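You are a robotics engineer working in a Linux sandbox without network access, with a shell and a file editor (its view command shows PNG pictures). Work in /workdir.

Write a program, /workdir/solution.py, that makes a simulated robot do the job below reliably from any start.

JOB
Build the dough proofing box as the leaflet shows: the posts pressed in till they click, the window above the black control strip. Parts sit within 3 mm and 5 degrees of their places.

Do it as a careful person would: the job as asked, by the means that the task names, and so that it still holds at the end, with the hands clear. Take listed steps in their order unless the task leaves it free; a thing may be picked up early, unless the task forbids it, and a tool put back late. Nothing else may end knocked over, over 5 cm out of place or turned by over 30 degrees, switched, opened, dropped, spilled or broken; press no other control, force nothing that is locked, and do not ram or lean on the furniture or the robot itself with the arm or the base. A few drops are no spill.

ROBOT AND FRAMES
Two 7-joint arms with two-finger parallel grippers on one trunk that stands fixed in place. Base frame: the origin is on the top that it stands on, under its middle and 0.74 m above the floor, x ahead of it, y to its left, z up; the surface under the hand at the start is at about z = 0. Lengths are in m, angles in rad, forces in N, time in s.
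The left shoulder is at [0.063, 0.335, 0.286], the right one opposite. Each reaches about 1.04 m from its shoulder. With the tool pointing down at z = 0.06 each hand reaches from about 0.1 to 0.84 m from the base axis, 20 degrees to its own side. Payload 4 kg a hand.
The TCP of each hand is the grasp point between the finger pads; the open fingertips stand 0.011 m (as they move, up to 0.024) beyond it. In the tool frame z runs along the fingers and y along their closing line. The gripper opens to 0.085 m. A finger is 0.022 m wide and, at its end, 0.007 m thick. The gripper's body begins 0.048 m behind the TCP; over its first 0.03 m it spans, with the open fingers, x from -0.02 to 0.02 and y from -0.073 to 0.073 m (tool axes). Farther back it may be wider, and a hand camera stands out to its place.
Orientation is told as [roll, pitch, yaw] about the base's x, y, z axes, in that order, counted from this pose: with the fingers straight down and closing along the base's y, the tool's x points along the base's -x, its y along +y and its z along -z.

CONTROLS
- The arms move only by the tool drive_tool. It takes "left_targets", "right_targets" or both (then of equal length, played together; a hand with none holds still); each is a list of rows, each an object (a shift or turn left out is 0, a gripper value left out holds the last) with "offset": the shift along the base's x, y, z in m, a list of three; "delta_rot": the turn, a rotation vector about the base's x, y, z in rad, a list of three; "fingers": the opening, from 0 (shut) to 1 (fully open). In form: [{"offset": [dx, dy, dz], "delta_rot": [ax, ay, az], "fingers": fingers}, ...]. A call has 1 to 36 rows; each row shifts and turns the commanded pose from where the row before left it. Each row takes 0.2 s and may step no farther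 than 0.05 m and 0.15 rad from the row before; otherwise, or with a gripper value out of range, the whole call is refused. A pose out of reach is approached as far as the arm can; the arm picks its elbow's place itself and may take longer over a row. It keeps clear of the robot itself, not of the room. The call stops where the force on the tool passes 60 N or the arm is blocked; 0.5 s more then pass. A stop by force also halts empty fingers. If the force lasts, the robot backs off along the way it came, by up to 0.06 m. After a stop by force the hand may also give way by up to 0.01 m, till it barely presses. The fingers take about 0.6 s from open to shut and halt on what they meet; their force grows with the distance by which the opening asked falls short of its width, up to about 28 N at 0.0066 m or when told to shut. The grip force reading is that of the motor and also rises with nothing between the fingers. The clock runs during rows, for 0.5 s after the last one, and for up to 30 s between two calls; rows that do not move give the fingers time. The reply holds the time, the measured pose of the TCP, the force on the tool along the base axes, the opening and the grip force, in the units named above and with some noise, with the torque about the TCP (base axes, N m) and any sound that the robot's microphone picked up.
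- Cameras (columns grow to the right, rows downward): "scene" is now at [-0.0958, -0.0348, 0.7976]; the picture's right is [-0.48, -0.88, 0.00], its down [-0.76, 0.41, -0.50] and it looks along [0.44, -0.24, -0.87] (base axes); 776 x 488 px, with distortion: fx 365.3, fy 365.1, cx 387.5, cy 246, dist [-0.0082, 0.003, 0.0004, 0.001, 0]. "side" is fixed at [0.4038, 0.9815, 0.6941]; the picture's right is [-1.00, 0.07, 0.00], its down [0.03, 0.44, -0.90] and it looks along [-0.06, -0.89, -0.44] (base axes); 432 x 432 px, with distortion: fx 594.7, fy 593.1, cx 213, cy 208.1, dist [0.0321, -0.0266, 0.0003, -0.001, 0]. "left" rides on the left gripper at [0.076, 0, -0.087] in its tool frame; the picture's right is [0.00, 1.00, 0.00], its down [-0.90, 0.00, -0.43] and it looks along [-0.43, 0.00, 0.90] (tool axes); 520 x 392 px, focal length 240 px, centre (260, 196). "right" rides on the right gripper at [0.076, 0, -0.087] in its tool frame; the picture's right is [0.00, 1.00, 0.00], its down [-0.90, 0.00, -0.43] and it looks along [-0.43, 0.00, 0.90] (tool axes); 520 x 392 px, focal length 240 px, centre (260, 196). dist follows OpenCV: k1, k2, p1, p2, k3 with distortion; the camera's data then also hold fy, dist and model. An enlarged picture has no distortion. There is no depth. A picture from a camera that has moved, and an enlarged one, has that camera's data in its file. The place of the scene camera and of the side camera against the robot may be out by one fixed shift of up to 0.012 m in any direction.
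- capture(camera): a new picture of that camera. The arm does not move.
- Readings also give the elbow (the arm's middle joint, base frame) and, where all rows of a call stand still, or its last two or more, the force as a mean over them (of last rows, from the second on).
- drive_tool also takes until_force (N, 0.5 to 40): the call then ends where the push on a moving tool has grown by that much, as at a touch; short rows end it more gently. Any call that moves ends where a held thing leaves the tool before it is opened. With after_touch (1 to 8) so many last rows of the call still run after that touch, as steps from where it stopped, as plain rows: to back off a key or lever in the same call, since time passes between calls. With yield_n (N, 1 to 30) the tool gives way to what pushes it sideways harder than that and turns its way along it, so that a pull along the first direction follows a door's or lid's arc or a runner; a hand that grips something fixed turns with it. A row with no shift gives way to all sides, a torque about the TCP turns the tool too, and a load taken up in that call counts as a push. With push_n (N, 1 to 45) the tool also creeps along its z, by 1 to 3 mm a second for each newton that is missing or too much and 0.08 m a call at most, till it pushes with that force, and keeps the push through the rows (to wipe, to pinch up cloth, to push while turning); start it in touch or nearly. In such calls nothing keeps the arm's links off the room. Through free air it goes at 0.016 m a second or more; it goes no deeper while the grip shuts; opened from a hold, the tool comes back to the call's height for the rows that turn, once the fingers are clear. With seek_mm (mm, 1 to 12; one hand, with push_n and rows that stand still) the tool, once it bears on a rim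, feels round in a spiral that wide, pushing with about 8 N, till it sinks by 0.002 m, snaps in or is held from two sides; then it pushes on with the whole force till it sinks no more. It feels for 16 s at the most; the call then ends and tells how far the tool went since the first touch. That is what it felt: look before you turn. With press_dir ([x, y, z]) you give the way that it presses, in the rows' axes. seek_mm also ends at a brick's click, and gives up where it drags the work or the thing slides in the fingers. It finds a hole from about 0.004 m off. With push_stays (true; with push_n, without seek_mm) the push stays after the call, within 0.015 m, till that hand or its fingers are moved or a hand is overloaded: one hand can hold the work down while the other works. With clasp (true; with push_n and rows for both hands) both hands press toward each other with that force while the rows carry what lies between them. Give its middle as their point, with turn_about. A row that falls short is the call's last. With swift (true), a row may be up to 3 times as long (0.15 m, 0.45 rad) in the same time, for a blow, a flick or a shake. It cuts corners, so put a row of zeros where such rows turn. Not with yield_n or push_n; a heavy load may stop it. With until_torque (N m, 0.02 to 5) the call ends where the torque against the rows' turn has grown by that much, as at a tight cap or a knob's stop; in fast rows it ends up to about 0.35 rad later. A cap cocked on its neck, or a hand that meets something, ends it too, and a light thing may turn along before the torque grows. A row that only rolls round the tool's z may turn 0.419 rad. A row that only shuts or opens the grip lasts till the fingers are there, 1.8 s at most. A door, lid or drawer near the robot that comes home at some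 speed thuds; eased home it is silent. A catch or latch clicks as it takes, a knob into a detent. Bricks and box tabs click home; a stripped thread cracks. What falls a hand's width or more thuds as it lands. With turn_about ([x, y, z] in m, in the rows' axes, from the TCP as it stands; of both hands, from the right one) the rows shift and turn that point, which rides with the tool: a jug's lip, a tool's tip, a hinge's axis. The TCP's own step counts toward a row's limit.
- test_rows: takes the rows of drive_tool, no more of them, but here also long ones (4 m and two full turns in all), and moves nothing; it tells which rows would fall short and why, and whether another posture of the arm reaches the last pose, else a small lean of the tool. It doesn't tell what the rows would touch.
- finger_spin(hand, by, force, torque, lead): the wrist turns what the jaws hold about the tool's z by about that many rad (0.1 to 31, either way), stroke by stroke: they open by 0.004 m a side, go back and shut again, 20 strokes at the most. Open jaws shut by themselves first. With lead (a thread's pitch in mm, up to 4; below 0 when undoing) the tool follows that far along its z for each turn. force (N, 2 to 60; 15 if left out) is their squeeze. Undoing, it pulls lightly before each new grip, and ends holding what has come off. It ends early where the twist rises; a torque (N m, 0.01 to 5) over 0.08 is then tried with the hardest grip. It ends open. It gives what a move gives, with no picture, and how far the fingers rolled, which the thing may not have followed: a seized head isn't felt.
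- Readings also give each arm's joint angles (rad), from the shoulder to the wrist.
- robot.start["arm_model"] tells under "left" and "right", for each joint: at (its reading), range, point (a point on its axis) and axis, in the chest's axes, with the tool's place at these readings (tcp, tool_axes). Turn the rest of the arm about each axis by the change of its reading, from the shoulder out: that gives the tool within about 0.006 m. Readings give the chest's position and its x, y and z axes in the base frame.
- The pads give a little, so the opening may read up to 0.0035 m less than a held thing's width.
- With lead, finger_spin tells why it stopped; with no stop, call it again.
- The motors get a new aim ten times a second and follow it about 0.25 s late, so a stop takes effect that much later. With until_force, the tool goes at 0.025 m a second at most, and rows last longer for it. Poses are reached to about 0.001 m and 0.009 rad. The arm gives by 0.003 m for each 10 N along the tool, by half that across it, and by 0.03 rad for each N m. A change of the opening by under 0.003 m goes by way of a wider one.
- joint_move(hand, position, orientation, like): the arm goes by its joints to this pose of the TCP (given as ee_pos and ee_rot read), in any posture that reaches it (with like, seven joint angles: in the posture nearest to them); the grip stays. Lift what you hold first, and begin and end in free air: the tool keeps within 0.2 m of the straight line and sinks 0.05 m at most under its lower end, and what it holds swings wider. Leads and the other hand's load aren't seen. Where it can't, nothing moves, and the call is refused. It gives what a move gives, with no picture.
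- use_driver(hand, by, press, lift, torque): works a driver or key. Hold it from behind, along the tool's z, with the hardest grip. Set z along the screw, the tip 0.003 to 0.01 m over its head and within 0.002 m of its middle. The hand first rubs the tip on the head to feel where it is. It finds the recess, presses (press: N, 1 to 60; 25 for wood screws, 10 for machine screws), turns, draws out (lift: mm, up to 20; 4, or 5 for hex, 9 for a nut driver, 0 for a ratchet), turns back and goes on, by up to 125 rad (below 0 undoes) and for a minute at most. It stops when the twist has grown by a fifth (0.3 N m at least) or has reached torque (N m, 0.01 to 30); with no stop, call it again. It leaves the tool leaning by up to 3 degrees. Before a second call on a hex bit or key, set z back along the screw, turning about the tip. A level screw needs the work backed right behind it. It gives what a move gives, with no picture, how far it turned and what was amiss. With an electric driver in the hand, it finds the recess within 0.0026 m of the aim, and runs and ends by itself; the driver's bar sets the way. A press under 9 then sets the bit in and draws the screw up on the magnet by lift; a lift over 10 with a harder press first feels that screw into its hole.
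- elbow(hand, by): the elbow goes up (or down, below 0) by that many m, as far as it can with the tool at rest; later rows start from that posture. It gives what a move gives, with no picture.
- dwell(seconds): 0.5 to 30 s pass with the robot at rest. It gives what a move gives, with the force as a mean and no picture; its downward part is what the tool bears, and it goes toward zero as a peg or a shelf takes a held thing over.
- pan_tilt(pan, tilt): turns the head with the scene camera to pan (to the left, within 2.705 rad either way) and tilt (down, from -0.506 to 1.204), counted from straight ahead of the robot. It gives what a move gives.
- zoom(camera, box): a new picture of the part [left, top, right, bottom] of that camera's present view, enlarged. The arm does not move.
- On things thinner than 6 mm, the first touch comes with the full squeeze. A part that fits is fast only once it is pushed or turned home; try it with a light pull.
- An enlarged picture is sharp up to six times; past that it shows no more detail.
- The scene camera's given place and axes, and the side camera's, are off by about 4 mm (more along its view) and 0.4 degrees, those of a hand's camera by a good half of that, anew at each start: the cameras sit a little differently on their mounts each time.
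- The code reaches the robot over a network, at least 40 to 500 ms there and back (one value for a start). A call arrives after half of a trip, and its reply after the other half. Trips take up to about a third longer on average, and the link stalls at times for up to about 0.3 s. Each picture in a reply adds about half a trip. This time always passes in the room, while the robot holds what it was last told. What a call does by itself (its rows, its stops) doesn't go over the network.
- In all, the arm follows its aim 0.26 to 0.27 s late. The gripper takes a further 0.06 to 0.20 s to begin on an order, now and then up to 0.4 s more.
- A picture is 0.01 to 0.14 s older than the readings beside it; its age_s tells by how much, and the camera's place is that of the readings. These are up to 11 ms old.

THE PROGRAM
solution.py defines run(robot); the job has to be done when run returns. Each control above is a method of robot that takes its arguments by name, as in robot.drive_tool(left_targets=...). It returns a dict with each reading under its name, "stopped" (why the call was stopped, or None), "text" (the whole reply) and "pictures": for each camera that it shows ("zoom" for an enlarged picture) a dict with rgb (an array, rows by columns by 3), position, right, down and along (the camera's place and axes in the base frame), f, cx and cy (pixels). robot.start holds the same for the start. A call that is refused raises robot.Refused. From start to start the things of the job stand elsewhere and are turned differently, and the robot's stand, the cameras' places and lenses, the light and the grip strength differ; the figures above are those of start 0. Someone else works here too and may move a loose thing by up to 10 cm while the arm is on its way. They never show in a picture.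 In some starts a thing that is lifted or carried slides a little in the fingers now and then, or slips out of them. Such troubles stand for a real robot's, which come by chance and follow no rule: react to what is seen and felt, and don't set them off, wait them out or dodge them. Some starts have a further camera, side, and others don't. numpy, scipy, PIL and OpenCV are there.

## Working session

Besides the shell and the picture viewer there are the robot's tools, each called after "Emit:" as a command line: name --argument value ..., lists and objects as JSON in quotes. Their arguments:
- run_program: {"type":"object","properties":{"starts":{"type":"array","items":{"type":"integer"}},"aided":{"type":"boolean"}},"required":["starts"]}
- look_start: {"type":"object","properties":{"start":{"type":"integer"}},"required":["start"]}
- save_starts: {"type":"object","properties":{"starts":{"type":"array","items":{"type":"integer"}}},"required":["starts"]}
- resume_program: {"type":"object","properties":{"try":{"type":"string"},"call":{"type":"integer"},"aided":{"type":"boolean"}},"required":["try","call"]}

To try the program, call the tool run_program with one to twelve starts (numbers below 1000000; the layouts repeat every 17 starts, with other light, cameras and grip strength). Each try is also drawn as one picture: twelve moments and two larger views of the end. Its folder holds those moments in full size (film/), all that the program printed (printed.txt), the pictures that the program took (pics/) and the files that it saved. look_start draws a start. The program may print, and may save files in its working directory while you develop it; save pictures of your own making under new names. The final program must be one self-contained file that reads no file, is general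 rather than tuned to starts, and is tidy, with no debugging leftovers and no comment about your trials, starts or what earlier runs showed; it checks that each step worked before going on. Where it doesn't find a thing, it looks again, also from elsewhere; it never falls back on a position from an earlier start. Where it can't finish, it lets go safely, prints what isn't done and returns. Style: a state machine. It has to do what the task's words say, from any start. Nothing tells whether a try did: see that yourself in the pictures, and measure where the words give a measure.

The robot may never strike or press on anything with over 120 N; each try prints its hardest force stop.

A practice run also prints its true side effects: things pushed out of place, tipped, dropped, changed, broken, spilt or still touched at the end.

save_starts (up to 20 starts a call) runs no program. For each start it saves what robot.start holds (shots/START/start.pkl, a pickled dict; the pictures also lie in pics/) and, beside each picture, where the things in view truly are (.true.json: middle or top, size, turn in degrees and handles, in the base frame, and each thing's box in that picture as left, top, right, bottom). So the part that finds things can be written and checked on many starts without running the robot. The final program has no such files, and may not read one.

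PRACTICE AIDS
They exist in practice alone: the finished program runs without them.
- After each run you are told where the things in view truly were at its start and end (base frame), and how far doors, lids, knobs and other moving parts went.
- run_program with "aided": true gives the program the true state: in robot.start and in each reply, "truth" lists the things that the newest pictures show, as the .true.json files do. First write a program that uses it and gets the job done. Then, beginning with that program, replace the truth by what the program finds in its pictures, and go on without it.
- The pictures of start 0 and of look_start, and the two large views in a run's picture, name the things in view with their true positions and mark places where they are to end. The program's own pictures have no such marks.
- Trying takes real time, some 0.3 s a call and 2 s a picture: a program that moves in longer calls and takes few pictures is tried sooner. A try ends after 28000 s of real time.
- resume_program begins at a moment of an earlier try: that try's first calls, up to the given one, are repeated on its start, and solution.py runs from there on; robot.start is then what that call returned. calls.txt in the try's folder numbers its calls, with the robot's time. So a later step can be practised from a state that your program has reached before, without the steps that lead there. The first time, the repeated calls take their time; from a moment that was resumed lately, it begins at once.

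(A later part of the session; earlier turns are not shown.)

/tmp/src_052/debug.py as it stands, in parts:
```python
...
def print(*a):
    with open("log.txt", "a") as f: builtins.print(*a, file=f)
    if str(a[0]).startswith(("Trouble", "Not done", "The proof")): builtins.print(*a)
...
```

Emit:
run_program --starts '[1041,1042,1043,1044,1045,1046,1047,1048,1049,1050,1051,1052]'

```text
start 1041: the program ran to its end; ended at 653 s after 350 calls; force stops 0; side effects: none; picture: runs/052_start1041/film.png
truly, at the start (base frame, m): proofer base middle [0.278, -0.353, 0.02], turned -113.0 degrees; water pan middle [0.314, -0.913, 0.008], turned -104.0 degrees; slatted rack middle [0.373, -0.648, 0.015], turned -157.0 degrees; proofer lid middle [0.09, -0.632, 0.019], turned -18.0 degrees; clear window panel middle [0.11, -0.113, 0.065], turned -82.0 degrees; short side panel middle [0.152, -0.107, 0.065], turned -82.0 degrees; short side panel middle [0.193, -0.102, 0.065], turned -82.0 degrees; long back panel middle [0.235, -0.096, 0.065], turned -82.0 degrees; corner post middle [0.341, 0.036, 0.076], turned -81.0 degrees; corner post middle [0.349, -0.018, 0.076], turned -81.0 degrees; corner post middle [0.358, -0.073, 0.076], turned -81.0 degrees; corner post middle [0.366, -0.127, 0.076], turned -81.0 degrees; post stand middle [0.354, -0.046, 0.013], turned -81.0 degrees; crank knob middle [0.419, 0.1, 0.021], turned 90.0 degrees; leaflet middle [0.567, -0.321, 0.133], turned -81.0 degrees; spindle middle [0.429, 0.195, 0.085], turned -90.0 degrees
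truly, at the end (base frame, m): proofer base middle [0.277, -0.352, 0.02], turned -113.0 degrees; water pan middle [0.276, -0.352, 0.042], turned -113.0 degrees; slatted rack middle [0.278, -0.352, 0.049], turned -113.0 degrees; proofer lid middle [0.278, -0.353, 0.16], turned 67.0 degrees; clear window panel middle [0.213, -0.324, 0.091], turned -113.0 degrees; short side panel middle [0.239, -0.439, 0.091], turned 157.0 degrees; short side panel middle [0.314, -0.265, 0.091], turned 156.0 degrees; long back panel middle [0.341, -0.381, 0.091], turned -113.0 degrees; corner post middle [0.175, -0.412, 0.082], turned -24.0 degrees; corner post middle [0.251, -0.237, 0.082], turned -114.0 degrees; corner post middle [0.379, -0.293, 0.082], turned 157.0 degrees; corner post middle [0.304, -0.467, 0.082], turned 156.0 degrees; mill foot middle [0.299, 0.53, 0.075], turned -90.0 degrees
The proofing box is built.

start 1042: the program ran to its end; ended at 646 s after 353 calls; force stops 0; side effects: none; picture: runs/052_start1042/film.png
truly, at the start (base frame, m): proofer base middle [0.358, -0.016, 0.02], turned -118.0 degrees; water pan middle [0.37, -0.513, 0.008], turned -78.0 degrees; slatted rack middle [0.617, -0.327, 0.015], turned -155.0 degrees; proofer lid middle [0.335, -0.316, 0.019], turned 16.0 degrees; clear window panel middle [0.287, 0.286, 0.065], turned -90.0 degrees; short side panel middle [0.329, 0.285, 0.065], turned -90.0 degrees; short side panel middle [0.371, 0.285, 0.065], turned -90.0 degrees; long back panel middle [0.413, 0.285, 0.065], turned -90.0 degrees; corner post middle [0.491, 0.389, 0.076], turned -94.0 degrees; corner post middle [0.487, 0.335, 0.076], turned -94.0 degrees; corner post middle [0.483, 0.28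, 0.076], turned -94.0 degrees; corner post middle [0.479, 0.225, 0.076], turned -94.0 degrees; post stand middle [0.485, 0.307, 0.013], turned -94.0 degrees; crank knob middle [0.469, 0.45, 0.021], turned 90.0 degrees; spindle middle [0.479, 0.545, 0.085], turned -90.0 degrees; panel stand middle [0.35, 0.285, 0.015], turned -90.0 degrees
truly, at the end (base frame, m): proofer base middle [0.358, -0.015, 0.02], turned -118.0 degrees; water pan middle [0.358, -0.016, 0.042], turned -118.0 degrees; slatted rack middle [0.357, -0.014, 0.049], turned 62.0 degrees; proofer lid middle [0.359, -0.017, 0.16], turned 62.0 degrees; clear window panel middle [0.296, 0.017, 0.091], turned -118.0 degrees; short side panel middle [0.314, -0.099, 0.091], turned -28.0 degrees; short side panel middle [0.402, 0.069, 0.091], turned -28.0 degrees; long back panel middle [0.42, -0.047, 0.091], turned -118.0 degrees; corner post middle [0.252, -0.067, 0.082], turned 152.0 degrees; corner post middle [0.376, -0.132, 0.082], turned 152.0 degrees; corner post middle [0.34, 0.101, 0.082], turned -28.0 degrees; corner post middle [0.464, 0.036, 0.082], turned -28.0 degrees; cone burr middle [0.269, 0.63, 0.012], turned -90.0 degrees; ring burr middle [0.279, 0.54, 0.01], turned -90.0 degrees; bearing bush middle [0.359, 0.685, 0.016], turned -90.0 degrees; thumb nut middle [0.369, 0.61, 0.009], turned 90.0 degrees
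The proofing box is built.

start 1043: the program ran to its end; ended at 753 s after 357 calls; force stops 0; side effects: none; picture: runs/052_start1043/film.png
truly, at the start (base frame, m): proofer base middle [0.233, 0.0, 0.02], turned 180.0 degrees; water pan middle [0.271, -0.477, 0.008], turned -63.0 degrees; slatted rack middle [0.441, -0.384, 0.015], turned 85.0 degrees; proofer lid middle [0.253, -0.29, 0.019], turned -92.0 degrees; clear window panel middle [0.199, 0.279, 0.065], turned -51.0 degrees; short side panel middle [0.232, 0.305, 0.065], turned -51.0 degrees; short side panel middle [0.265, 0.332, 0.065], turned -51.0 degrees; long back panel middle [0.297, 0.358, 0.065], turned -51.0 degrees; corner post middle [0.431, 0.371, 0.076], turned -92.0 degrees; corner post middle [0.429, 0.316, 0.076], turned -92.0 degrees; corner post middle [0.427, 0.261, 0.076], turned -92.0 degrees; corner post middle [0.424, 0.206, 0.076], turned -92.0 degrees; post stand middle [0.428, 0.288, 0.013], turned -92.0 degrees; crank knob middle [0.419, 0.5, 0.021], turned 90.0 degrees; leaflet middle [0.593, -0.045, 0.133], turned -90.0 degrees; spindle middle [0.429, 0.595, 0.085], turned -90.0 degrees
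truly, at the end (base frame, m): proofer base middle [0.232, -0.001, 0.02], turned 179.0 degrees; water pan middle [0.231, 0.0, 0.042], turned -1.0 degrees; slatted rack middle [0.232, -0.001, 0.049], turned 179.0 degrees; proofer lid middle [0.23, -0.001, 0.16], turned 179.0 degrees; clear window panel middle [0.232, 0.069, 0.091], turned -1.0 degrees; short side panel middle [0.137, 0.002, 0.091], turned -91.0 degrees; short side panel middle [0.326, -0.004, 0.091], turned -91.0 degrees; long back panel middle [0.229, -0.071, 0.091], turned -1.0 degrees; corner post middle [0.135, -0.069, 0.082], turned 179.0 degrees; corner post middle [0.138, 0.071, 0.082], turned 179.0 degrees; corner post middle [0.325, -0.073, 0.082], turned -91.0 degrees; corner post middle [0.328, 0.067, 0.082], turned -91.0 degrees; cone burr middle [0.219, 0.68, 0.012], turned -90.0 degrees; ring burr middle [0.229, 0.59, 0.01], turned -90.0 degrees; feed worm middle [0.229, 0.51, 0.016], turned -90.0 degrees; bearing bush middle [0.309, 0.735, 0.016], turned -90.0 degrees
The proofing box is built.

start 1044: the program ran to its end; ended at 870 s after 440 calls; force stops 0; side effects: none; picture: runs/052_start1044/film.png
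truly, at the start (base frame, m): proofer base middle [0.241, 0.046, 0.02], turned -27.0 degrees; water pan middle [0.272, -0.383, 0.008], turned 11.0 degrees; slatted rack middle [0.573, -0.339, 0.015], turned 168.0 degrees; proofer lid middle [0.248, -0.224, 0.019], turned 172.0 degrees; clear window panel middle [0.237, 0.337, 0.065], turned -121.0 degrees; short side panel middle [0.273, 0.315, 0.065], turned -121.0 degrees; short side panel middle [0.309, 0.294, 0.065], turned -121.0 degrees; long back panel middle [0.345, 0.272, 0.065], turned -121.0 degrees; corner post middle [0.519, 0.424, 0.076], turned -89.0 degrees; corner post middle [0.519, 0.369, 0.076], turned -89.0 degrees; corner post middle [0.52, 0.314, 0.076], turned -89.0 degrees; corner post middle [0.521, 0.259, 0.076], turned -89.0 degrees; post stand middle [0.52, 0.341, 0.013], turned -89.0 degrees; leaflet middle [0.585, -0.012, 0.133], turned -82.0 degrees; panel stand middle [0.291, 0.305, 0.015], turned -121.0 degrees; crank knob middle [0.469, 0.5, 0.021], turned 90.0 degrees
truly, at the end (base frame, m): proofer base middle [0.24, 0.047, 0.02], turned -28.0 degrees; water pan middle [0.241, 0.047, 0.042], turned 153.0 degrees; slatted rack middle [0.24, 0.046, 0.049], turned -27.0 degrees; proofer lid middle [0.241, 0.046, 0.16], turned 152.0 degrees; clear window panel middle [0.209, -0.015, 0.091], turned -28.0 degrees; short side panel middle [0.325, 0.004, 0.091], turned -118.0 degrees; short side panel middle [0.156, 0.092, 0.091], turned 63.0 degrees; long back panel middle [0.272, 0.109, 0.091], turned 152.0 degrees; corner post middle [0.124, 0.029, 0.082], turned 153.0 degrees; corner post middle [0.188, 0.153, 0.082], turned 152.0 degrees; corner post middle [0.292, -0.059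, 0.082], turned -27.0 degrees; corner post middle [0.357, 0.065, 0.082], turned 152.0 degrees; cone burr middle [0.269, 0.68, 0.012], turned -90.0 degrees; ring burr middle [0.279, 0.59, 0.01], turned -90.0 degrees; feed worm middle [0.279, 0.51, 0.016], turned -90.0 degrees; bearing bush middle [0.359, 0.735, 0.016], turned -90.0 degrees
Trouble: the rack has left the fingers
Trouble: the lid has left the fingers
The proofing box is built.

start 1045: the program ran to its end; ended at 704 s after 340 calls; force stops 0; side effects: none; picture: runs/052_start1045/film.png
truly, at the start (base frame, m): proofer base middle [0.222, -0.029, 0.02], turned -8.0 degrees; water pan middle [0.305, -0.566, 0.008], turned -7.0 degrees; slatted rack middle [0.56, -0.342, 0.015], turned 146.0 degrees; proofer lid middle [0.272, -0.334, 0.019], turned -168.0 degrees; clear window panel middle [0.213, 0.288, 0.065], turned -123.0 degrees; short side panel middle [0.248, 0.264, 0.065], turned -123.0 degrees; short side panel middle [0.283, 0.241, 0.065], turned -123.0 degrees; long back panel middle [0.318, 0.218, 0.065], turned -123.0 degrees; corner post middle [0.451, 0.305, 0.076], turned -95.0 degrees; corner post middle [0.446, 0.25, 0.076], turned -95.0 degrees; corner post middle [0.44, 0.195, 0.076], turned -95.0 degrees; corner post middle [0.435, 0.14, 0.076], turned -95.0 degrees; leaflet middle [0.627, 0.019, 0.133], turned -90.0 degrees; post stand middle [0.443, 0.223, 0.013], turned -95.0 degrees; panel stand middle [0.266, 0.253, 0.015], turned -123.0 degrees; crank knob middle [0.469, 0.45, 0.021], turned 90.0 degrees
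truly, at the end (base frame, m): proofer base middle [0.222, -0.029, 0.02], turned -8.0 degrees; water pan middle [0.223, -0.03, 0.042], turned -8.0 degrees; slatted rack middle [0.222, -0.029, 0.049], turned 172.0 degrees; proofer lid middle [0.223, -0.03, 0.16], turned 172.0 degrees; clear window panel middle [0.212, -0.099, 0.091], turned 172.0 degrees; short side panel middle [0.128, -0.016, 0.091], turned -98.0 degrees; short side panel middle [0.316, -0.043, 0.091], turned -98.0 degrees; long back panel middle [0.231, 0.04, 0.091], turned 172.0 degrees; corner post middle [0.118, -0.085, 0.082], turned 82.0 degrees; corner post middle [0.138, 0.053, 0.082], turned -8.0 degrees; corner post middle [0.306, -0.112, 0.082], turned -98.0 degrees; corner post middle [0.326, 0.027, 0.082], turned -98.0 degrees; cone burr middle [0.269, 0.63, 0.012], turned -90.0 degrees; grind spacer middle [0.269, 0.705, 0.005], turned -90.0 degrees; ring burr middle [0.279, 0.54, 0.01], turned -90.0 degrees; bearing bush middle [0.359, 0.685, 0.016], turned -90.0 degrees
The proofing box is built.

start 1046: the program ran to its end; ended at 604 s after 332 calls; force stops 0; side effects: none; picture: runs/052_start1046/film.png
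truly, at the start (base frame, m): proofer base middle [0.382, -0.241, 0.02], turned -88.0 degrees; water pan middle [0.411, -0.71, 0.008], turned -6.0 degrees; slatted rack middle [0.491, -0.558, 0.015], turned 2.0 degrees; proofer lid middle [0.219, -0.542, 0.019], turned 1.0 degrees; clear window panel middle [0.245, 0.082, 0.065], turned -89.0 degrees; short side panel middle [0.287, 0.082, 0.065], turned -89.0 degrees; short side panel middle [0.329, 0.083, 0.065], turned -89.0 degrees; long back panel middle [0.371, 0.083, 0.065], turned -89.0 degrees; corner post middle [0.475, 0.186, 0.076], turned -93.0 degrees; corner post middle [0.471, 0.131, 0.076], turned -93.0 degrees; corner post middle [0.468, 0.076, 0.076], turned -93.0 degrees; corner post middle [0.465, 0.021, 0.076], turned -93.0 degrees; post stand middle [0.47, 0.103, 0.013], turned -93.0 degrees; leaflet middle [0.631, -0.203, 0.133], turned -90.0 degrees; crank knob middle [0.469, 0.25, 0.021], turned 90.0 degrees; panel stand middle [0.308, 0.082, 0.015], turned -89.0 degrees
truly, at the end (base frame, m): proofer base middle [0.382, -0.241, 0.02], turned -88.0 degrees; water pan middle [0.382, -0.241, 0.042], turned 92.0 degrees; slatted rack middle [0.382, -0.241, 0.049], turned 92.0 degrees; proofer lid middle [0.382, -0.24, 0.16], turned 92.0 degrees; clear window panel middle [0.312, -0.244, 0.091], turned -88.0 degrees; short side panel middle [0.378, -0.146, 0.091], turned -178.0 degrees; short side panel middle [0.384, -0.336, 0.091], turned -178.0 degrees; long back panel middle [0.452, -0.24, 0.091], turned -88.0 degrees; corner post middle [0.309, -0.149, 0.082], turned -178.0 degrees; corner post middle [0.449, -0.144, 0.082], turned -178.0 degrees; corner post middle [0.315, -0.338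, 0.082], turned -178.0 degrees; corner post middle [0.455, -0.334, 0.082], turned -178.0 degrees; mill foot middle [0.349, 0.68, 0.075], turned -90.0 degrees; grind spacer middle [0.269, 0.505, 0.005], turned -90.0 degrees; cone burr middle [0.269, 0.43, 0.012], turned -90.0 degrees; bearing bush middle [0.359, 0.485, 0.016], turned -90.0 degrees
The proofing box is built.

start 1047: the program ran to its end; ended at 690 s after 368 calls; force stops 0; side effects: none; picture: runs/052_start1047/film.png
truly, at the start (base frame, m): proofer base middle [0.341, -0.348, 0.02], turned 16.0 degrees; water pan middle [0.336, -0.829, 0.008], turned 162.0 degrees; slatted rack middle [0.567, -0.703, 0.015], turned -1.0 degrees; proofer lid middle [0.163, -0.643, 0.019], turned 158.0 degrees; clear window panel middle [0.179, -0.062, 0.065], turned -103.0 degrees; short side panel middle [0.219, -0.071, 0.065], turned -103.0 degrees; short side panel middle [0.26, -0.08, 0.065], turned -103.0 degrees; long back panel middle [0.301, -0.09, 0.065], turned -103.0 degrees; corner post middle [0.412, 0.029, 0.076], turned -74.0 degrees; corner post middle [0.427, -0.024, 0.076], turned -74.0 degrees; corner post middle [0.442, -0.077, 0.076], turned -74.0 degrees; corner post middle [0.457, -0.13, 0.076], turned -74.0 degrees; post stand middle [0.434, -0.051, 0.013], turned -74.0 degrees; panel stand middle [0.24, -0.076, 0.015], turned -103.0 degrees; crank knob middle [0.469, 0.15, 0.021], turned 90.0 degrees; spindle cap middle [0.369, 0.17, 0.009], turned 90.0 degrees
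truly, at the end (base frame, m): proofer base middle [0.34, -0.348, 0.02], turned 15.0 degrees; water pan middle [0.34, -0.348, 0.042], turned -164.0 degrees; slatted rack middle [0.341, -0.349, 0.049], turned 16.0 degrees; proofer lid middle [0.34, -0.348, 0.16], turned -164.0 degrees; clear window panel middle [0.359, -0.416, 0.091], turned -165.0 degrees; short side panel middle [0.25, -0.374, 0.091], turned 106.0 degrees; short side panel middle [0.432, -0.322, 0.091], turned 106.0 degrees; long back panel middle [0.321, -0.281, 0.091], turned -165.0 degrees; corner post middle [0.23, -0.306, 0.082], turned -75.0 degrees; corner post middle [0.268, -0.441, 0.082], turned -165.0 degrees; corner post middle [0.451, -0.39, 0.082], turned -164.0 degrees; corner post middle [0.413, -0.255, 0.082], turned -165.0 degrees; mill foot middle [0.349, 0.58, 0.075], turned -90.0 degrees
The proofing box is built.

start 1048: the program ran to its end; ended at 804 s after 367 calls; force stops 0; side effects: none; picture: runs/052_start1048/film.png
truly, at the start (base frame, m): proofer base middle [0.277, -0.245, 0.02], turned -152.0 degrees; water pan middle [0.264, -0.709, 0.008], turned 34.0 degrees; slatted rack middle [0.571, -0.625, 0.015], turned -111.0 degrees; proofer lid middle [0.217, -0.505, 0.019], turned -178.0 degrees; clear window panel middle [0.258, 0.096, 0.065], turned -121.0 degrees; short side panel middle [0.294, 0.075, 0.065], turned -121.0 degrees; short side panel middle [0.33, 0.053, 0.065], turned -121.0 degrees; long back panel middle [0.366, 0.032, 0.065], turned -121.0 degrees; corner post middle [0.484, 0.106, 0.076], turned -86.0 degrees; corner post middle [0.488, 0.051, 0.076], turned -86.0 degrees; corner post middle [0.492, -0.004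, 0.076], turned -86.0 degrees; corner post middle [0.496, -0.058, 0.076], turned -86.0 degrees; leaflet middle [0.653, -0.219, 0.133], turned -90.0 degrees; post stand middle [0.49, 0.024, 0.013], turned -86.0 degrees; panel stand middle [0.312, 0.064, 0.015], turned -121.0 degrees; crank knob middle [0.469, 0.25, 0.021], turned 90.0 degrees
truly, at the end (base frame, m): proofer base middle [0.277, -0.245, 0.02], turned -152.0 degrees; water pan middle [0.277, -0.244, 0.042], turned -152.0 degrees; slatted rack middle [0.277, -0.245, 0.049], turned 28.0 degrees; proofer lid middle [0.278, -0.245, 0.16], turned -152.0 degrees; clear window panel middle [0.245, -0.183, 0.091], turned -152.0 degrees; short side panel middle [0.192, -0.289, 0.091], turned -62.0 degrees; short side panel middle [0.36, -0.199, 0.091], turned 118.0 degrees; long back panel middle [0.308, -0.307, 0.091], turned -152.0 degrees; corner post middle [0.226, -0.351, 0.082], turned -62.0 degrees; corner post middle [0.16, -0.227, 0.082], turned 28.0 degrees; corner post middle [0.393, -0.262, 0.082], turned -152.0 degrees; corner post middle [0.328, -0.138, 0.082], turned -152.0 degrees; mill foot middle [0.349, 0.68, 0.075], turned -90.0 degrees; grind spacer middle [0.269, 0.505, 0.005], turned -90.0 degrees; cone burr middle [0.269, 0.43, 0.012], turned -90.0 degrees; bearing bush middle [0.359, 0.485, 0.016], turned -90.0 degrees
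The proofing box is built.

start 1049: the program ran to its end; ended at 863 s after 388 calls; force stops 0; side effects: none; picture: runs/052_start1049/film.png
truly, at the start (base frame, m): proofer base middle [0.231, -0.518, 0.02], turned 141.0 degrees; water pan middle [0.312, -1.044, 0.008], turned -88.0 degrees; slatted rack middle [0.557, -0.856, 0.015], turned -78.0 degrees; proofer lid middle [0.24, -0.823, 0.019], turned -161.0 degrees; clear window panel middle [0.21, -0.216, 0.065], turned -107.0 degrees; short side panel middle [0.25, -0.228, 0.065], turned -107.0 degrees; short side panel middle [0.29, -0.241, 0.065], turned -107.0 degrees; long back panel middle [0.331, -0.253, 0.065], turned -107.0 degrees; corner post middle [0.46, -0.198, 0.076], turned -89.0 degrees; corner post middle [0.461, -0.253, 0.076], turned -89.0 degrees; corner post middle [0.462, -0.308, 0.076], turned -89.0 degrees; corner post middle [0.463, -0.363, 0.076], turned -89.0 degrees; spindle middle [0.479, 0.045, 0.085], turned -90.0 degrees; crank knob middle [0.469, -0.05, 0.021], turned 90.0 degrees; spindle cap middle [0.369, -0.03, 0.009], turned 90.0 degrees; spindle stand middle [0.479, 0.045, 0.013], turned 90.0 degrees
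truly, at the end (base frame, m): proofer base middle [0.231, -0.518, 0.02], turned 141.0 degrees; water pan middle [0.231, -0.518, 0.042], turned 142.0 degrees; slatted rack middle [0.231, -0.517, 0.049], turned 141.0 degrees; proofer lid middle [0.232, -0.519, 0.16], turned 141.0 degrees; clear window panel middle [0.275, -0.463, 0.091], turned 141.0 degrees; short side panel middle [0.158, -0.458, 0.091], turned 51.0 degrees; short side panel middle [0.306, -0.577, 0.091], turned 51.0 degrees; long back panel middle [0.188, -0.573, 0.091], turned 141.0 degrees; corner post middle [0.201, -0.404, 0.082], turned -39.0 degrees; corner post middle [0.113, -0.513, 0.082], turned 141.0 degrees; corner post middle [0.262, -0.632, 0.082], turned 141.0 degrees; corner post middle [0.349, -0.523, 0.082], turned -39.0 degrees
Trouble: the pan has left the fingers
The proofing box is built.

start 1050: the program ran to its end; ended at 634 s after 342 calls; force stops 0; side effects: none; picture: runs/052_start1050/film.png
truly, at the start (base frame, m): proofer base middle [0.41, -0.054, 0.02], turned 176.0 degrees; slatted rack middle [0.567, -0.409, 0.015], turned -92.0 degrees; proofer lid middle [0.287, -0.32, 0.019], turned -164.0 degrees; clear window panel middle [0.192, 0.223, 0.065], turned -96.0 degrees; short side panel middle [0.234, 0.219, 0.065], turned -96.0 degrees; short side panel middle [0.275, 0.215, 0.065], turned -96.0 degrees; long back panel middle [0.317, 0.21, 0.065], turned -96.0 degrees; corner post middle [0.438, 0.324, 0.076], turned -95.0 degrees; corner post middle [0.433, 0.27, 0.076], turned -95.0 degrees; corner post middle [0.428, 0.215, 0.076], turned -95.0 degrees; corner post middle [0.423, 0.16, 0.076], turned -95.0 degrees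; leaflet middle [0.647, -0.059, 0.133], turned -90.0 degrees; post stand middle [0.431, 0.242, 0.013], turned -95.0 degrees; panel stand middle [0.255, 0.217, 0.015], turned -96.0 degrees
truly, at the end (base frame, m): proofer base middle [0.411, -0.053, 0.02], turned 176.0 degrees; slatted rack middle [0.411, -0.053, 0.049], turned -4.0 degrees; proofer lid middle [0.412, -0.053, 0.16], turned 176.0 degrees; clear window panel middle [0.415, 0.017, 0.091], turned 176.0 degrees; short side panel middle [0.506, -0.061, 0.091], turned -94.0 degrees; short side panel middle [0.315, -0.046, 0.091], turned -94.0 degrees; long back panel middle [0.405, -0.124, 0.091], turned -4.0 degrees; corner post middle [0.51, 0.01, 0.082], turned 176.0 degrees; corner post middle [0.311, -0.116, 0.082], turned -94.0 degrees; corner post middle [0.321, 0.023, 0.082], turned -94.0 degrees; corner post middle [0.5, -0.13, 0.082], turned 176.0 degrees; cone burr middle [0.269, 0.63, 0.012], turned -90.0 degrees; grind spacer middle [0.269, 0.705, 0.005], turned -90.0 degrees; ring burr middle [0.279, 0.54, 0.01], turned -90.0 degrees; bearing bush middle [0.359, 0.685, 0.016], turned -90.0 degrees; thumb nut middle [0.369, 0.61, 0.009], turned 90.0 degrees
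The proofing box is built.

start 1051: the program ran to its end; ended at 658 s after 339 calls; force stops 0; side effects: none; picture: runs/052_start1051/film.png
truly, at the start (base frame, m): proofer base middle [0.235, 0.097, 0.02], turned 123.0 degrees; water pan middle [0.349, -0.356, 0.008], turned -12.0 degrees; slatted rack middle [0.457, -0.229, 0.015], turned 9.0 degrees; proofer lid middle [0.117, -0.166, 0.019], turned 174.0 degrees; clear window panel middle [0.209, 0.404, 0.065], turned -80.0 degrees; short side panel middle [0.25, 0.411, 0.065], turned -80.0 degrees; short side panel middle [0.291, 0.418, 0.065], turned -80.0 degrees; long back panel middle [0.333, 0.426, 0.065], turned -80.0 degrees; corner post middle [0.443, 0.52, 0.076], turned -100.0 degrees; corner post middle [0.433, 0.466, 0.076], turned -100.0 degrees; corner post middle [0.424, 0.412, 0.076], turned -100.0 degrees; corner post middle [0.414, 0.358, 0.076], turned -100.0 degrees; leaflet middle [0.57, 0.077, 0.133], turned -99.0 degrees; post stand middle [0.428, 0.439, 0.013], turned -100.0 degrees; panel stand middle [0.271, 0.415, 0.015], turned -80.0 degrees; crank knob middle [0.419, 0.6, 0.021], turned 90.0 degrees
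truly, at the end (base frame, m): proofer base middle [0.235, 0.097, 0.02], turned 123.0 degrees; water pan middle [0.235, 0.096, 0.042], turned 122.0 degrees; slatted rack middle [0.234, 0.097, 0.049], turned 123.0 degrees; proofer lid middle [0.234, 0.096, 0.16], turned 123.0 degrees; clear window panel middle [0.294, 0.134, 0.091], turned -57.0 degrees; short side panel middle [0.184, 0.177, 0.091], turned -147.0 degrees; short side panel middle [0.286, 0.017, 0.091], turned -147.0 degrees; long back panel middle [0.175, 0.06, 0.091], turned 123.0 degrees; corner post middle [0.124, 0.139, 0.082], turned 123.0 degrees; corner post middle [0.242, 0.214, 0.082], turned 122.0 degrees; corner post middle [0.345, 0.054, 0.082], turned 123.0 degrees; corner post middle [0.227, -0.021, 0.082], turned 123.0 degrees; feed worm middle [0.229, 0.61, 0.016], turned -90.0 degrees; ring burr middle [0.229, 0.69, 0.01], turned -90.0 degrees; cone burr middle [0.219, 0.78, 0.012], turned -90.0 degrees; thumb nut middle [0.319, 0.69, 0.009], turned 90.0 degrees
The proofing box is built.

start 1052: the program ran to its end; ended at 635 s after 345 calls; force stops 0; side effects: none; picture: runs/052_start1052/film.png
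truly, at the start (base frame, m): proofer base middle [0.347, -0.11, 0.02], turned -72.0 degrees; water pan middle [0.322, -0.561, 0.008], turned 47.0 degrees; slatted rack middle [0.584, -0.502, 0.015], turned 5.0 degrees; proofer lid middle [0.26, -0.392, 0.019], turned -4.0 degrees; clear window panel middle [0.269, 0.129, 0.065], turned -59.0 degrees; short side panel middle [0.304, 0.151, 0.065], turned -59.0 degrees; short side panel middle [0.34, 0.173, 0.065], turned -59.0 degrees; long back panel middle [0.376, 0.194, 0.065], turned -59.0 degrees; corner post middle [0.496, 0.251, 0.076], turned -97.0 degrees; corner post middle [0.49, 0.196, 0.076], turned -97.0 degrees; corner post middle [0.483, 0.142, 0.076], turned -97.0 degrees; corner post middle [0.477, 0.087, 0.076], turned -97.0 degrees; leaflet middle [0.638, -0.18, 0.133], turned -87.0 degrees; panel stand middle [0.322, 0.162, 0.015], turned -59.0 degrees; post stand middle [0.486, 0.169, 0.013], turned -97.0 degrees; crank knob middle [0.469, 0.35, 0.021], turned 90.0 degrees
truly, at the end (base frame, m): proofer base middle [0.347, -0.111, 0.02], turned -72.0 degrees; water pan middle [0.347, -0.111, 0.042], turned -72.0 degrees; slatted rack middle [0.347, -0.11, 0.049], turned 108.0 degrees; proofer lid middle [0.347, -0.112, 0.16], turned -72.0 degrees; clear window panel middle [0.28, -0.133, 0.091], turned -72.0 degrees; short side panel middle [0.376, -0.201, 0.091], turned 18.0 degrees; short side panel middle [0.318, -0.02, 0.091], turned 18.0 degrees; long back panel middle [0.414, -0.088, 0.091], turned -72.0 degrees; corner post middle [0.384, 0.001, 0.082], turned -72.0 degrees; corner post middle [0.251, -0.042, 0.082], turned -72.0 degrees; corner post middle [0.31, -0.223, 0.082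], turned -162.0 degrees; corner post middle [0.443, -0.179, 0.082], turned -162.0 degrees; grind spacer middle [0.269, 0.605, 0.005], turned -90.0 degrees; cone burr middle [0.269, 0.53, 0.012], turned -90.0 degrees; bearing bush middle [0.359, 0.585, 0.016], turned -90.0 degrees; mill foot middle [0.349, 0.78, 0.075], turned -90.0 degrees
The proofing box is built.
```

```bash
cd /workdir; cat > tmp/chk52.py <<'E'
import numpy as np
# base(x,y,yaw), pan, rack, lid, window, side, side, back, 4 posts
D={1041:[(.277,-.352,-113),(.276,-.352),(.278,-.352),(.278,-.353),(.213,-.324),(.239,-.439),(.314,-.265),(.341,-.381),(.175,-.412),(.251,-.237),(.379,-.293),(.304,-.467)],
1042:[(.358,-.015,-118),(.358,-.016),(.357,-.014),(.359,-.017),(.296,.017),(.314,-.099),(.402,.069),(.42,-.047),(.252,-.067),(.376,-.132),(.34,.101),(.464,.036)],
1043:[(.232,-.001,179),(.231,0),(.232,-.001),(.23,-.001),(.232,.069),(.137,.002),(.326,-.004),(.229,-.071),(.135,-.069),(.138,.071),(.325,-.073),(.328,.067)],
1044:[(.24,.047,-28),(.241,.047),(.24,.046),(.241,.046),(.209,-.015),(.325,.004),(.156,.092),(.272,.109),(.124,.029),(.188,.153),(.292,-.059),(.357,.065)],
1045:[(.222,-.029,-8),(.223,-.03),(.222,-.029),(.223,-.03),(.212,-.099),(.128,-.016),(.316,-.043),(.231,.04),(.118,-.085),(.138,.053),(.306,-.112),(.326,.027)],
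1046:[(.382,-.241,-88),(.382,-.241),(.382,-.241),(.382,-.24),(.312,-.244),(.378,-.146),(.384,-.336),(.452,-.24),(.309,-.149),(.449,-.144),(.315,-.338),(.455,-.334)],
1047:[(.34,-.348,15),(.34,-.348),(.341,-.349),(.34,-.348),(.359,-.416),(.25,-.374),(.432,-.322),(.321,-.281),(.23,-.306),(.268,-.441),(.451,-.39),(.413,-.255)],
1048:[(.277,-.245,-152),(.277,-.244),(.277,-.245),(.278,-.245),(.245,-.183),(.192,-.289),(.36,-.199),(.308,-.307),(.226,-.351),(.16,-.227),(.393,-.262),(.328,-.138)],
1049:[(.231,-.518,141),(.231,-.518),(.231,-.517),(.232,-.519),(.275,-.463),(.158,-.458),(.306,-.577),(.188,-.573),(.201,-.404),(.113,-.513),(.262,-.632),(.349,-.523)],
1050:[(.411,-.053,176),(.411,-.053),(.411,-.053),(.412,-.053),(.415,.017),(.506,-.061),(.315,-.046),(.405,-.124),(.51,.01),(.311,-.116),(.321,.023),(.5,-.13)],
1051:[(.235,.097,123),(.235,.096),(.234,.097),(.234,.096),(.294,.134),(.184,.177),(.286,.017),(.175,.06),(.124,.139),(.242,.214),(.345,.054),(.227,-.021)],
1052:[(.347,-.111,-72),(.347,-.111),(.347,-.11),(.347,-.112),(.28,-.133),(.376,-.201),(.318,-.02),(.414,-.088),(.384,.001),(.251,-.042),(.31,-.223),(.443,-.179)]}
S=[[(0,0)]]*3+[[(0,-.07)]]+[[(.095,0),(-.095,0)]]*2+[[(0,.07)]]+[[(a*.095,b*.07) for a in(1,-1) for b in(1,-1)]]*4
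for k,v in D.items():
    x,y,a=v[0];a=np.radians(a);R=np.array([[np.cos(a),-np.sin(a)],[np.sin(a),np.cos(a)]])
    e=[min(np.linalg.norm(R.T@(np.array(p)-(x,y))-s) for s in ss)*1e3 for p,ss in zip(v[1:],S)]
    print(k,np.round(e,1),'max %.1f'%max(e))
E
python3 tmp/chk52.py; ls runs/052_start1050/pics | head -60 | tr '\n' ' '
```

```text
1041 [1.  1.  1.4 0.8 1.  0.5 1.7 0.5 1.3 1.2 0.4] max 1.7
1042 [1.  1.4 2.2 0.9 0.6 0.6 0.9 1.1 0.8 1.1 0.4] max 2.2
1043 [1.4 0.  2.  1.2 1.3 1.7 1.8 0.9 0.4 0.8 0.4] max 2.0
1044 [1.  1.  1.4 1.9 2.  0.4 0.9 1.1 1.1 1.1 0.8] max 2.0
1045 [1.4 0.  1.4 0.7 0.2 0.8 0.8 0.2 0.6 0.6 0.2] max 1.4
1046 [0.  0.  1.  0.6 0.7 1.3 1.4 0.6 0.5 0.5 0.6] max 1.4
1047 [0.  1.4 0.  1.  2.3 1.4 1.1 1.  1.8 1.5 1. ] max 2.3
1048 [1.  0.  1.  0.9 1.3 1.7 1.9 0.4 0.8 0.8 0.6] max 1.9
1049 [0.  1.  1.4 0.6 0.9 1.4 1.2 0.3 0.4 1.2 0.4] max 1.4
1050 [0.  0.  1.  0.9 1.4 1.3 1.6 0.7 0.4 0.5 1. ] max 1.6
1051 [1.  1.  1.4 1.2 0.8 0.8 1.7 0.7 0.8 1.5 1.1] max 1.7
1052 [0.  1.  1.  0.6 0.5 0.7 1.4 0.2 0.3 0.2 0.7] max 1.4
000_left.json 000_left.png 000_right.json 000_right.png 000_scene.json 000_scene.png 000_side.json 000_side.png 009_scene.json 009_scene.png 010_scene.json 010_scene.png 013_right.json 013_right.png 018_zoom.json 018_zoom.png 023_zoom.json 023_zoom.png 026_zoom.json 026_zoom.png 030_zoom.json 030_zoom.png 033_zoom.json 033_zoom.png 041_zoom.json 041_zoom.png 045_zoom.json 045_zoom.png 048_zoom.json 048_zoom.png 052_zoom.json 052_zoom.png 057_zoom.json 057_zoom.png 060_zoom.json 060_zoom.png 062_zoom.json 062_zoom.png 072_zoom.json 072_zoom.png 075_right.json 075_right.png 076_zoom.json 076_zoom.png 092_zoom.json 092_zoom.png 095_zoom.json 095_zoom.png 098_right.json 098_right.png 107_right.json 107_right.png 109_zoom.json 109_zoom.png 110_right.json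 110_right.png 122_zoom.json 122_zoom.png 126_zoom.json 126_zoom.png 
```

View /workdir/runs/052_start1044/film.png

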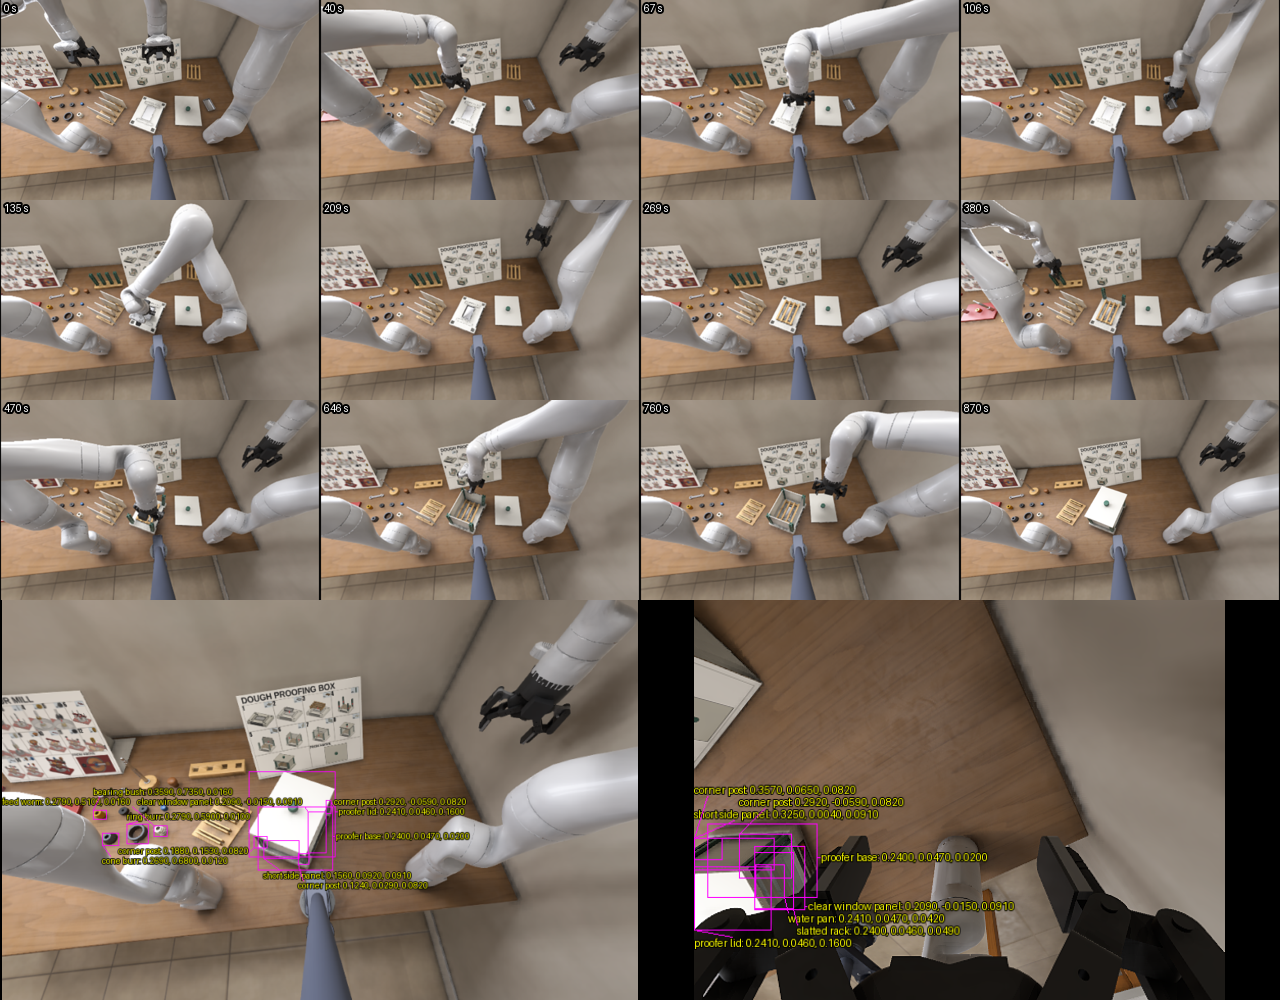

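View /workdir/runs/052_start1050/film.png

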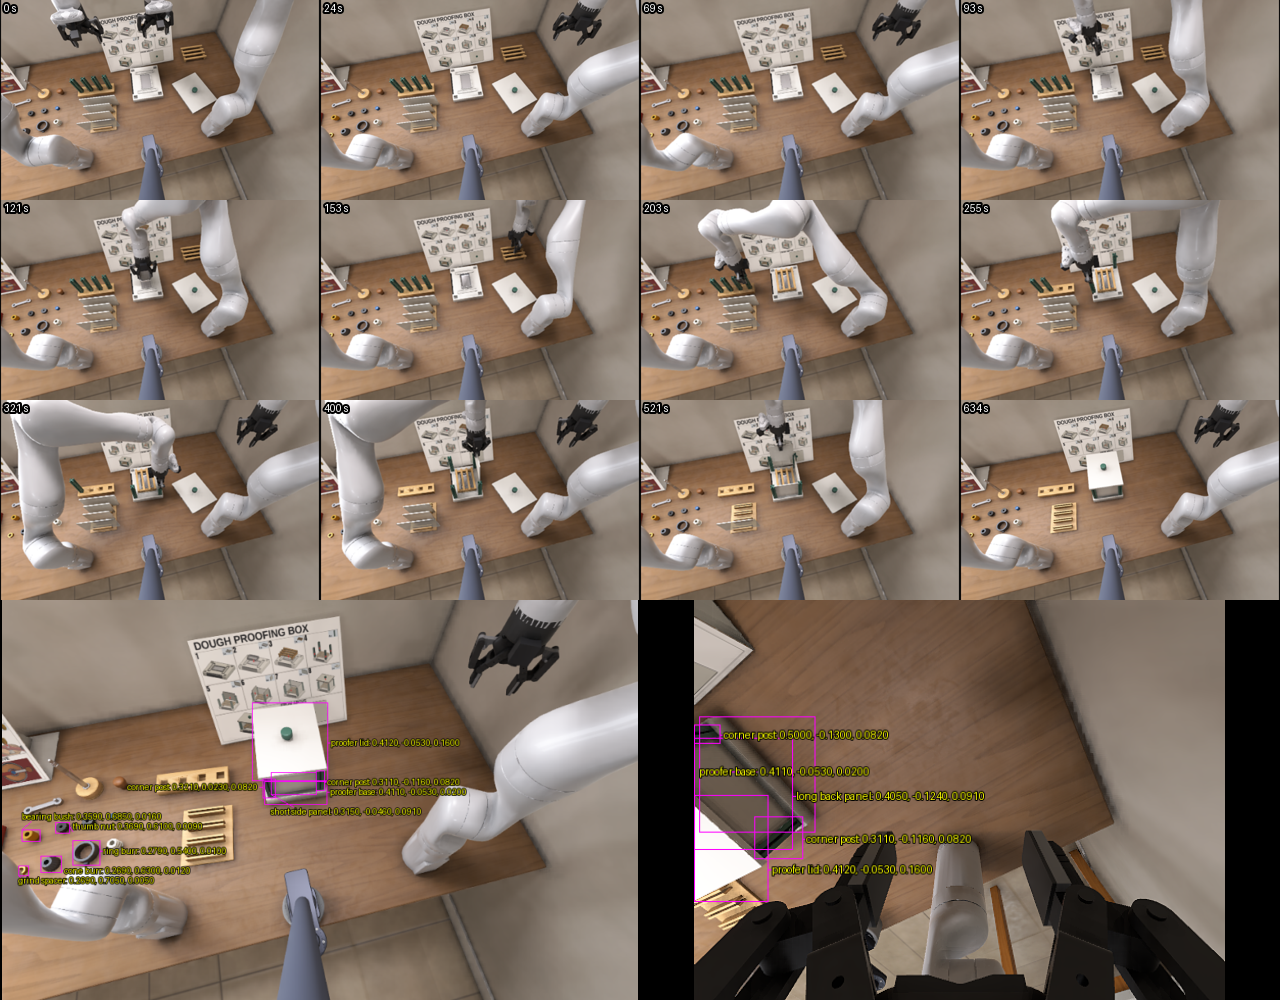

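```bash
cd /workdir; sed -n 66,112p runs/052_start1050/calls.txt | cut -c1-110; python3 -c "
from PIL import Image
ims=[Image.open('runs/052_start1050/pics/%s.png'%n).convert('RGB') for n in ('076_zoom','092_zoom','095_zoom','122_zoom')]
W=Image.new('RGB',(1280,960))
for i,m in enumerate(ims):
    m.thumbnail((640,480)); W.paste(m,(640*(i%2),480*(i//2)))
W.save('tmp/p1050.png')"; grep -c "click" runs/052_start10*/calls.txt
```

```text
66 129.5 s drive_tool
67 132.6 s drive_tool
68 133.6 s drive_tool
69 135.2 s drive_tool
70 136.6 s drive_tool
71 138.2 s drive_tool
72 141.1 s drive_tool
73 143.7 s drive_tool
74 143.8 s zoom
75 148.1 s drive_tool
76 150.8 s joint_move
77 150.9 s zoom
78 152.9 s drive_tool
79 152.9 s capture
80 154.2 s drive_tool
81 155.9 s drive_tool
82 156.9 s drive_tool
83 157.9 s drive_tool
84 159.0 s drive_tool
85 160.7 s drive_tool
86 162.7 s drive_tool
87 162.8 s capture
88 170.3 s drive_tool
89 170.3 s zoom
90 170.5 s capture
91 172.1 s drive_tool
92 175.9 s drive_tool
93 176.9 s drive_tool
94 177.9 s drive_tool
95 179.0 s drive_tool
96 182.2 s drive_tool
97 184.2 s drive_tool
98 185.4 s drive_tool
99 188.2 s drive_tool
100 188.3 s zoom
101 192.5 s drive_tool
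102 195.0 s joint_move
103 195.1 s zoom
104 197.2 s drive_tool
105 197.2 s capture
106 198.5 s drive_tool
107 200.9 s drive_tool
108 202.0 s drive_tool
109 203.0 s drive_tool
110 203.9 s drive_tool
111 205.2 s drive_tool
112 207.2 s drive_tool
runs/052_start1041/calls.txt:0
runs/052_start1042/calls.txt:0
runs/052_start1043/calls.txt:0
runs/052_start1044/calls.txt:0
runs/052_start1045/calls.txt:0
runs/052_start1046/calls.txt:0
runs/052_start1047/calls.txt:0
runs/052_start1048/calls.txt:0
runs/052_start1049/calls.txt:0
runs/052_start1050/calls.txt:0
runs/052_start1051/calls.txt:0
runs/052_start1052/calls.txt:0
```

View /workdir/tmp/p1050.png

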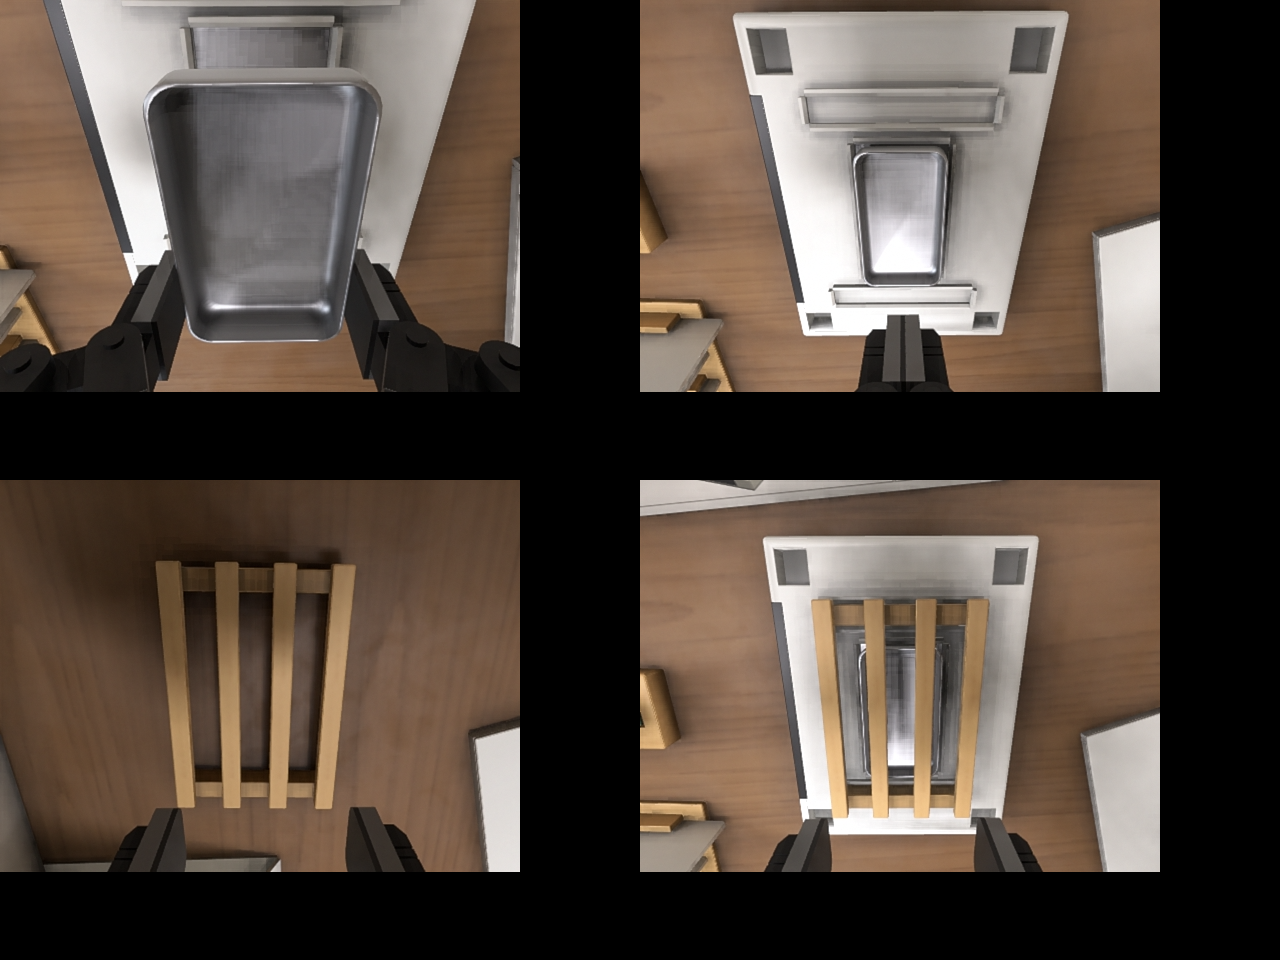

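```bash
cd /workdir; cmp solution.py runs/052_start1041/solution.py && echo same; sed -n 1,8p solution.py; grep -n -i "print(\|debug\|trial\|earlier run\|start [0-9]\|todo:\|savez\|imwrite\|truth" solution.py; grep -n "#" solution.py | grep -v -- "-----" | head; grep -n "clicked" solution.py | cut -c1-160; tail -32 solution.py
```

```text
same
"""Builds the dough proofing box in the leaflet's order.

Pan, rack, four posts, back panel, two side panels, window, lid. A state machine
(class Builder) takes each part through find, grip, carry, align, seat, release
and check. Poses are 4x4 matrices. A part's frame has its origin under its middle
and x along its long side; a hand's frame has x toward its camera and z up its wrist.
"""
import contextlib
420:        def misses(trial):
421:            return np.concatenate([((view.project(apply(pose_of(trial, view), local)) - found) * normal).sum(1) / scale
424:        def cost(trial):
425:            error = misses(trial) / (reach / 4)
426:            return np.concatenate([np.sign(error) * np.sqrt(np.log1p(error ** 2) / POINTS_ALIKE), trial / prior])
1947:                print(f"Trouble: {trouble}")
1954:        print("Not done: " + ", ".join(part.name for part in self.todo) if self.todo else "The proofing box is built.")
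2155:        if not self.todo:
184:# Colour weights. On log colours they give contrasts that shade and exposure leave alone.
192:# One feature of a thing: its inner points exceed its outer points by `contrast` in `tint`.
193:# Where several points are stacked in one's place, the lowest value among them counts.
195:# Points on a thing's edges, with the direction along each edge, its outward side, the radius
196:# of its rounding and the tint in which the inside exceeds the outside (zero: any change).
370:    if not lines:   # the pose puts the eye inside the thing
405:POINTS_ALIKE = 6    # neighbouring edge points share their errors, so about this many count as one
435:# What a thing in any pose is found by: its straight edges, and points inside its outline
436:# that exceed the table by `contrast` in `tint`.
439:UNSEEN = 0.3    # what a point that can't be seen counts for
1063:        self.robot, self.readings, self.clicked = robot, robot.start, False
1072:        self.clicked |= "snap" in str(reply.get("heard"))
2271:        if part.kind is POST and not self.link.clicked:
2276:        if self.link.clicked or self.height_over_seat() < part.kind.slack:
2284:            if not self.link.clicked and not sliding:
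2287:        return self.release if self.link.clicked else self.retry
2316:        part.holder, part.offset, self.home = "base", self.place, self.link.clicked
2345:        self.tries, self.fumbles, self.planner.failed, self.link.clicked = 0, 0, [], False
2372:                    if seat is None or part.kind is POST and not self.link.clicked:

    def recover(self):
        """Looks at things afresh after a step that failed, and takes the step up again."""
        part = self.part
        self.spend_try()
        self.planner.failed.append(self.aim)
        if part.holder in self.arms:
            self.setbacks += 1
            return self.set_down if self.setbacks > (4 if part.kind in PANELS else 2) else self.inspect
        self.review_base()
        if part.astray or part.holder == "base":
            return self.locate
        return self.choose if self.eyes.calibrated else self.calibrate

    def give_up(self):
        """Sets down what a hand still holds."""
        if self.part.holder in self.arms:
            with contextlib.suppress(Trouble):
                self.set_down()
            self.let_go()
        return self.finish

    def finish(self):
        """Takes both hands away."""
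        if "table" in self.world.where:
            self.make_way(self.arms["left"])
            self.park(self.arms["left"])


def run(robot):
    builder = Builder(robot)
    builder.run(builder.survey)
```

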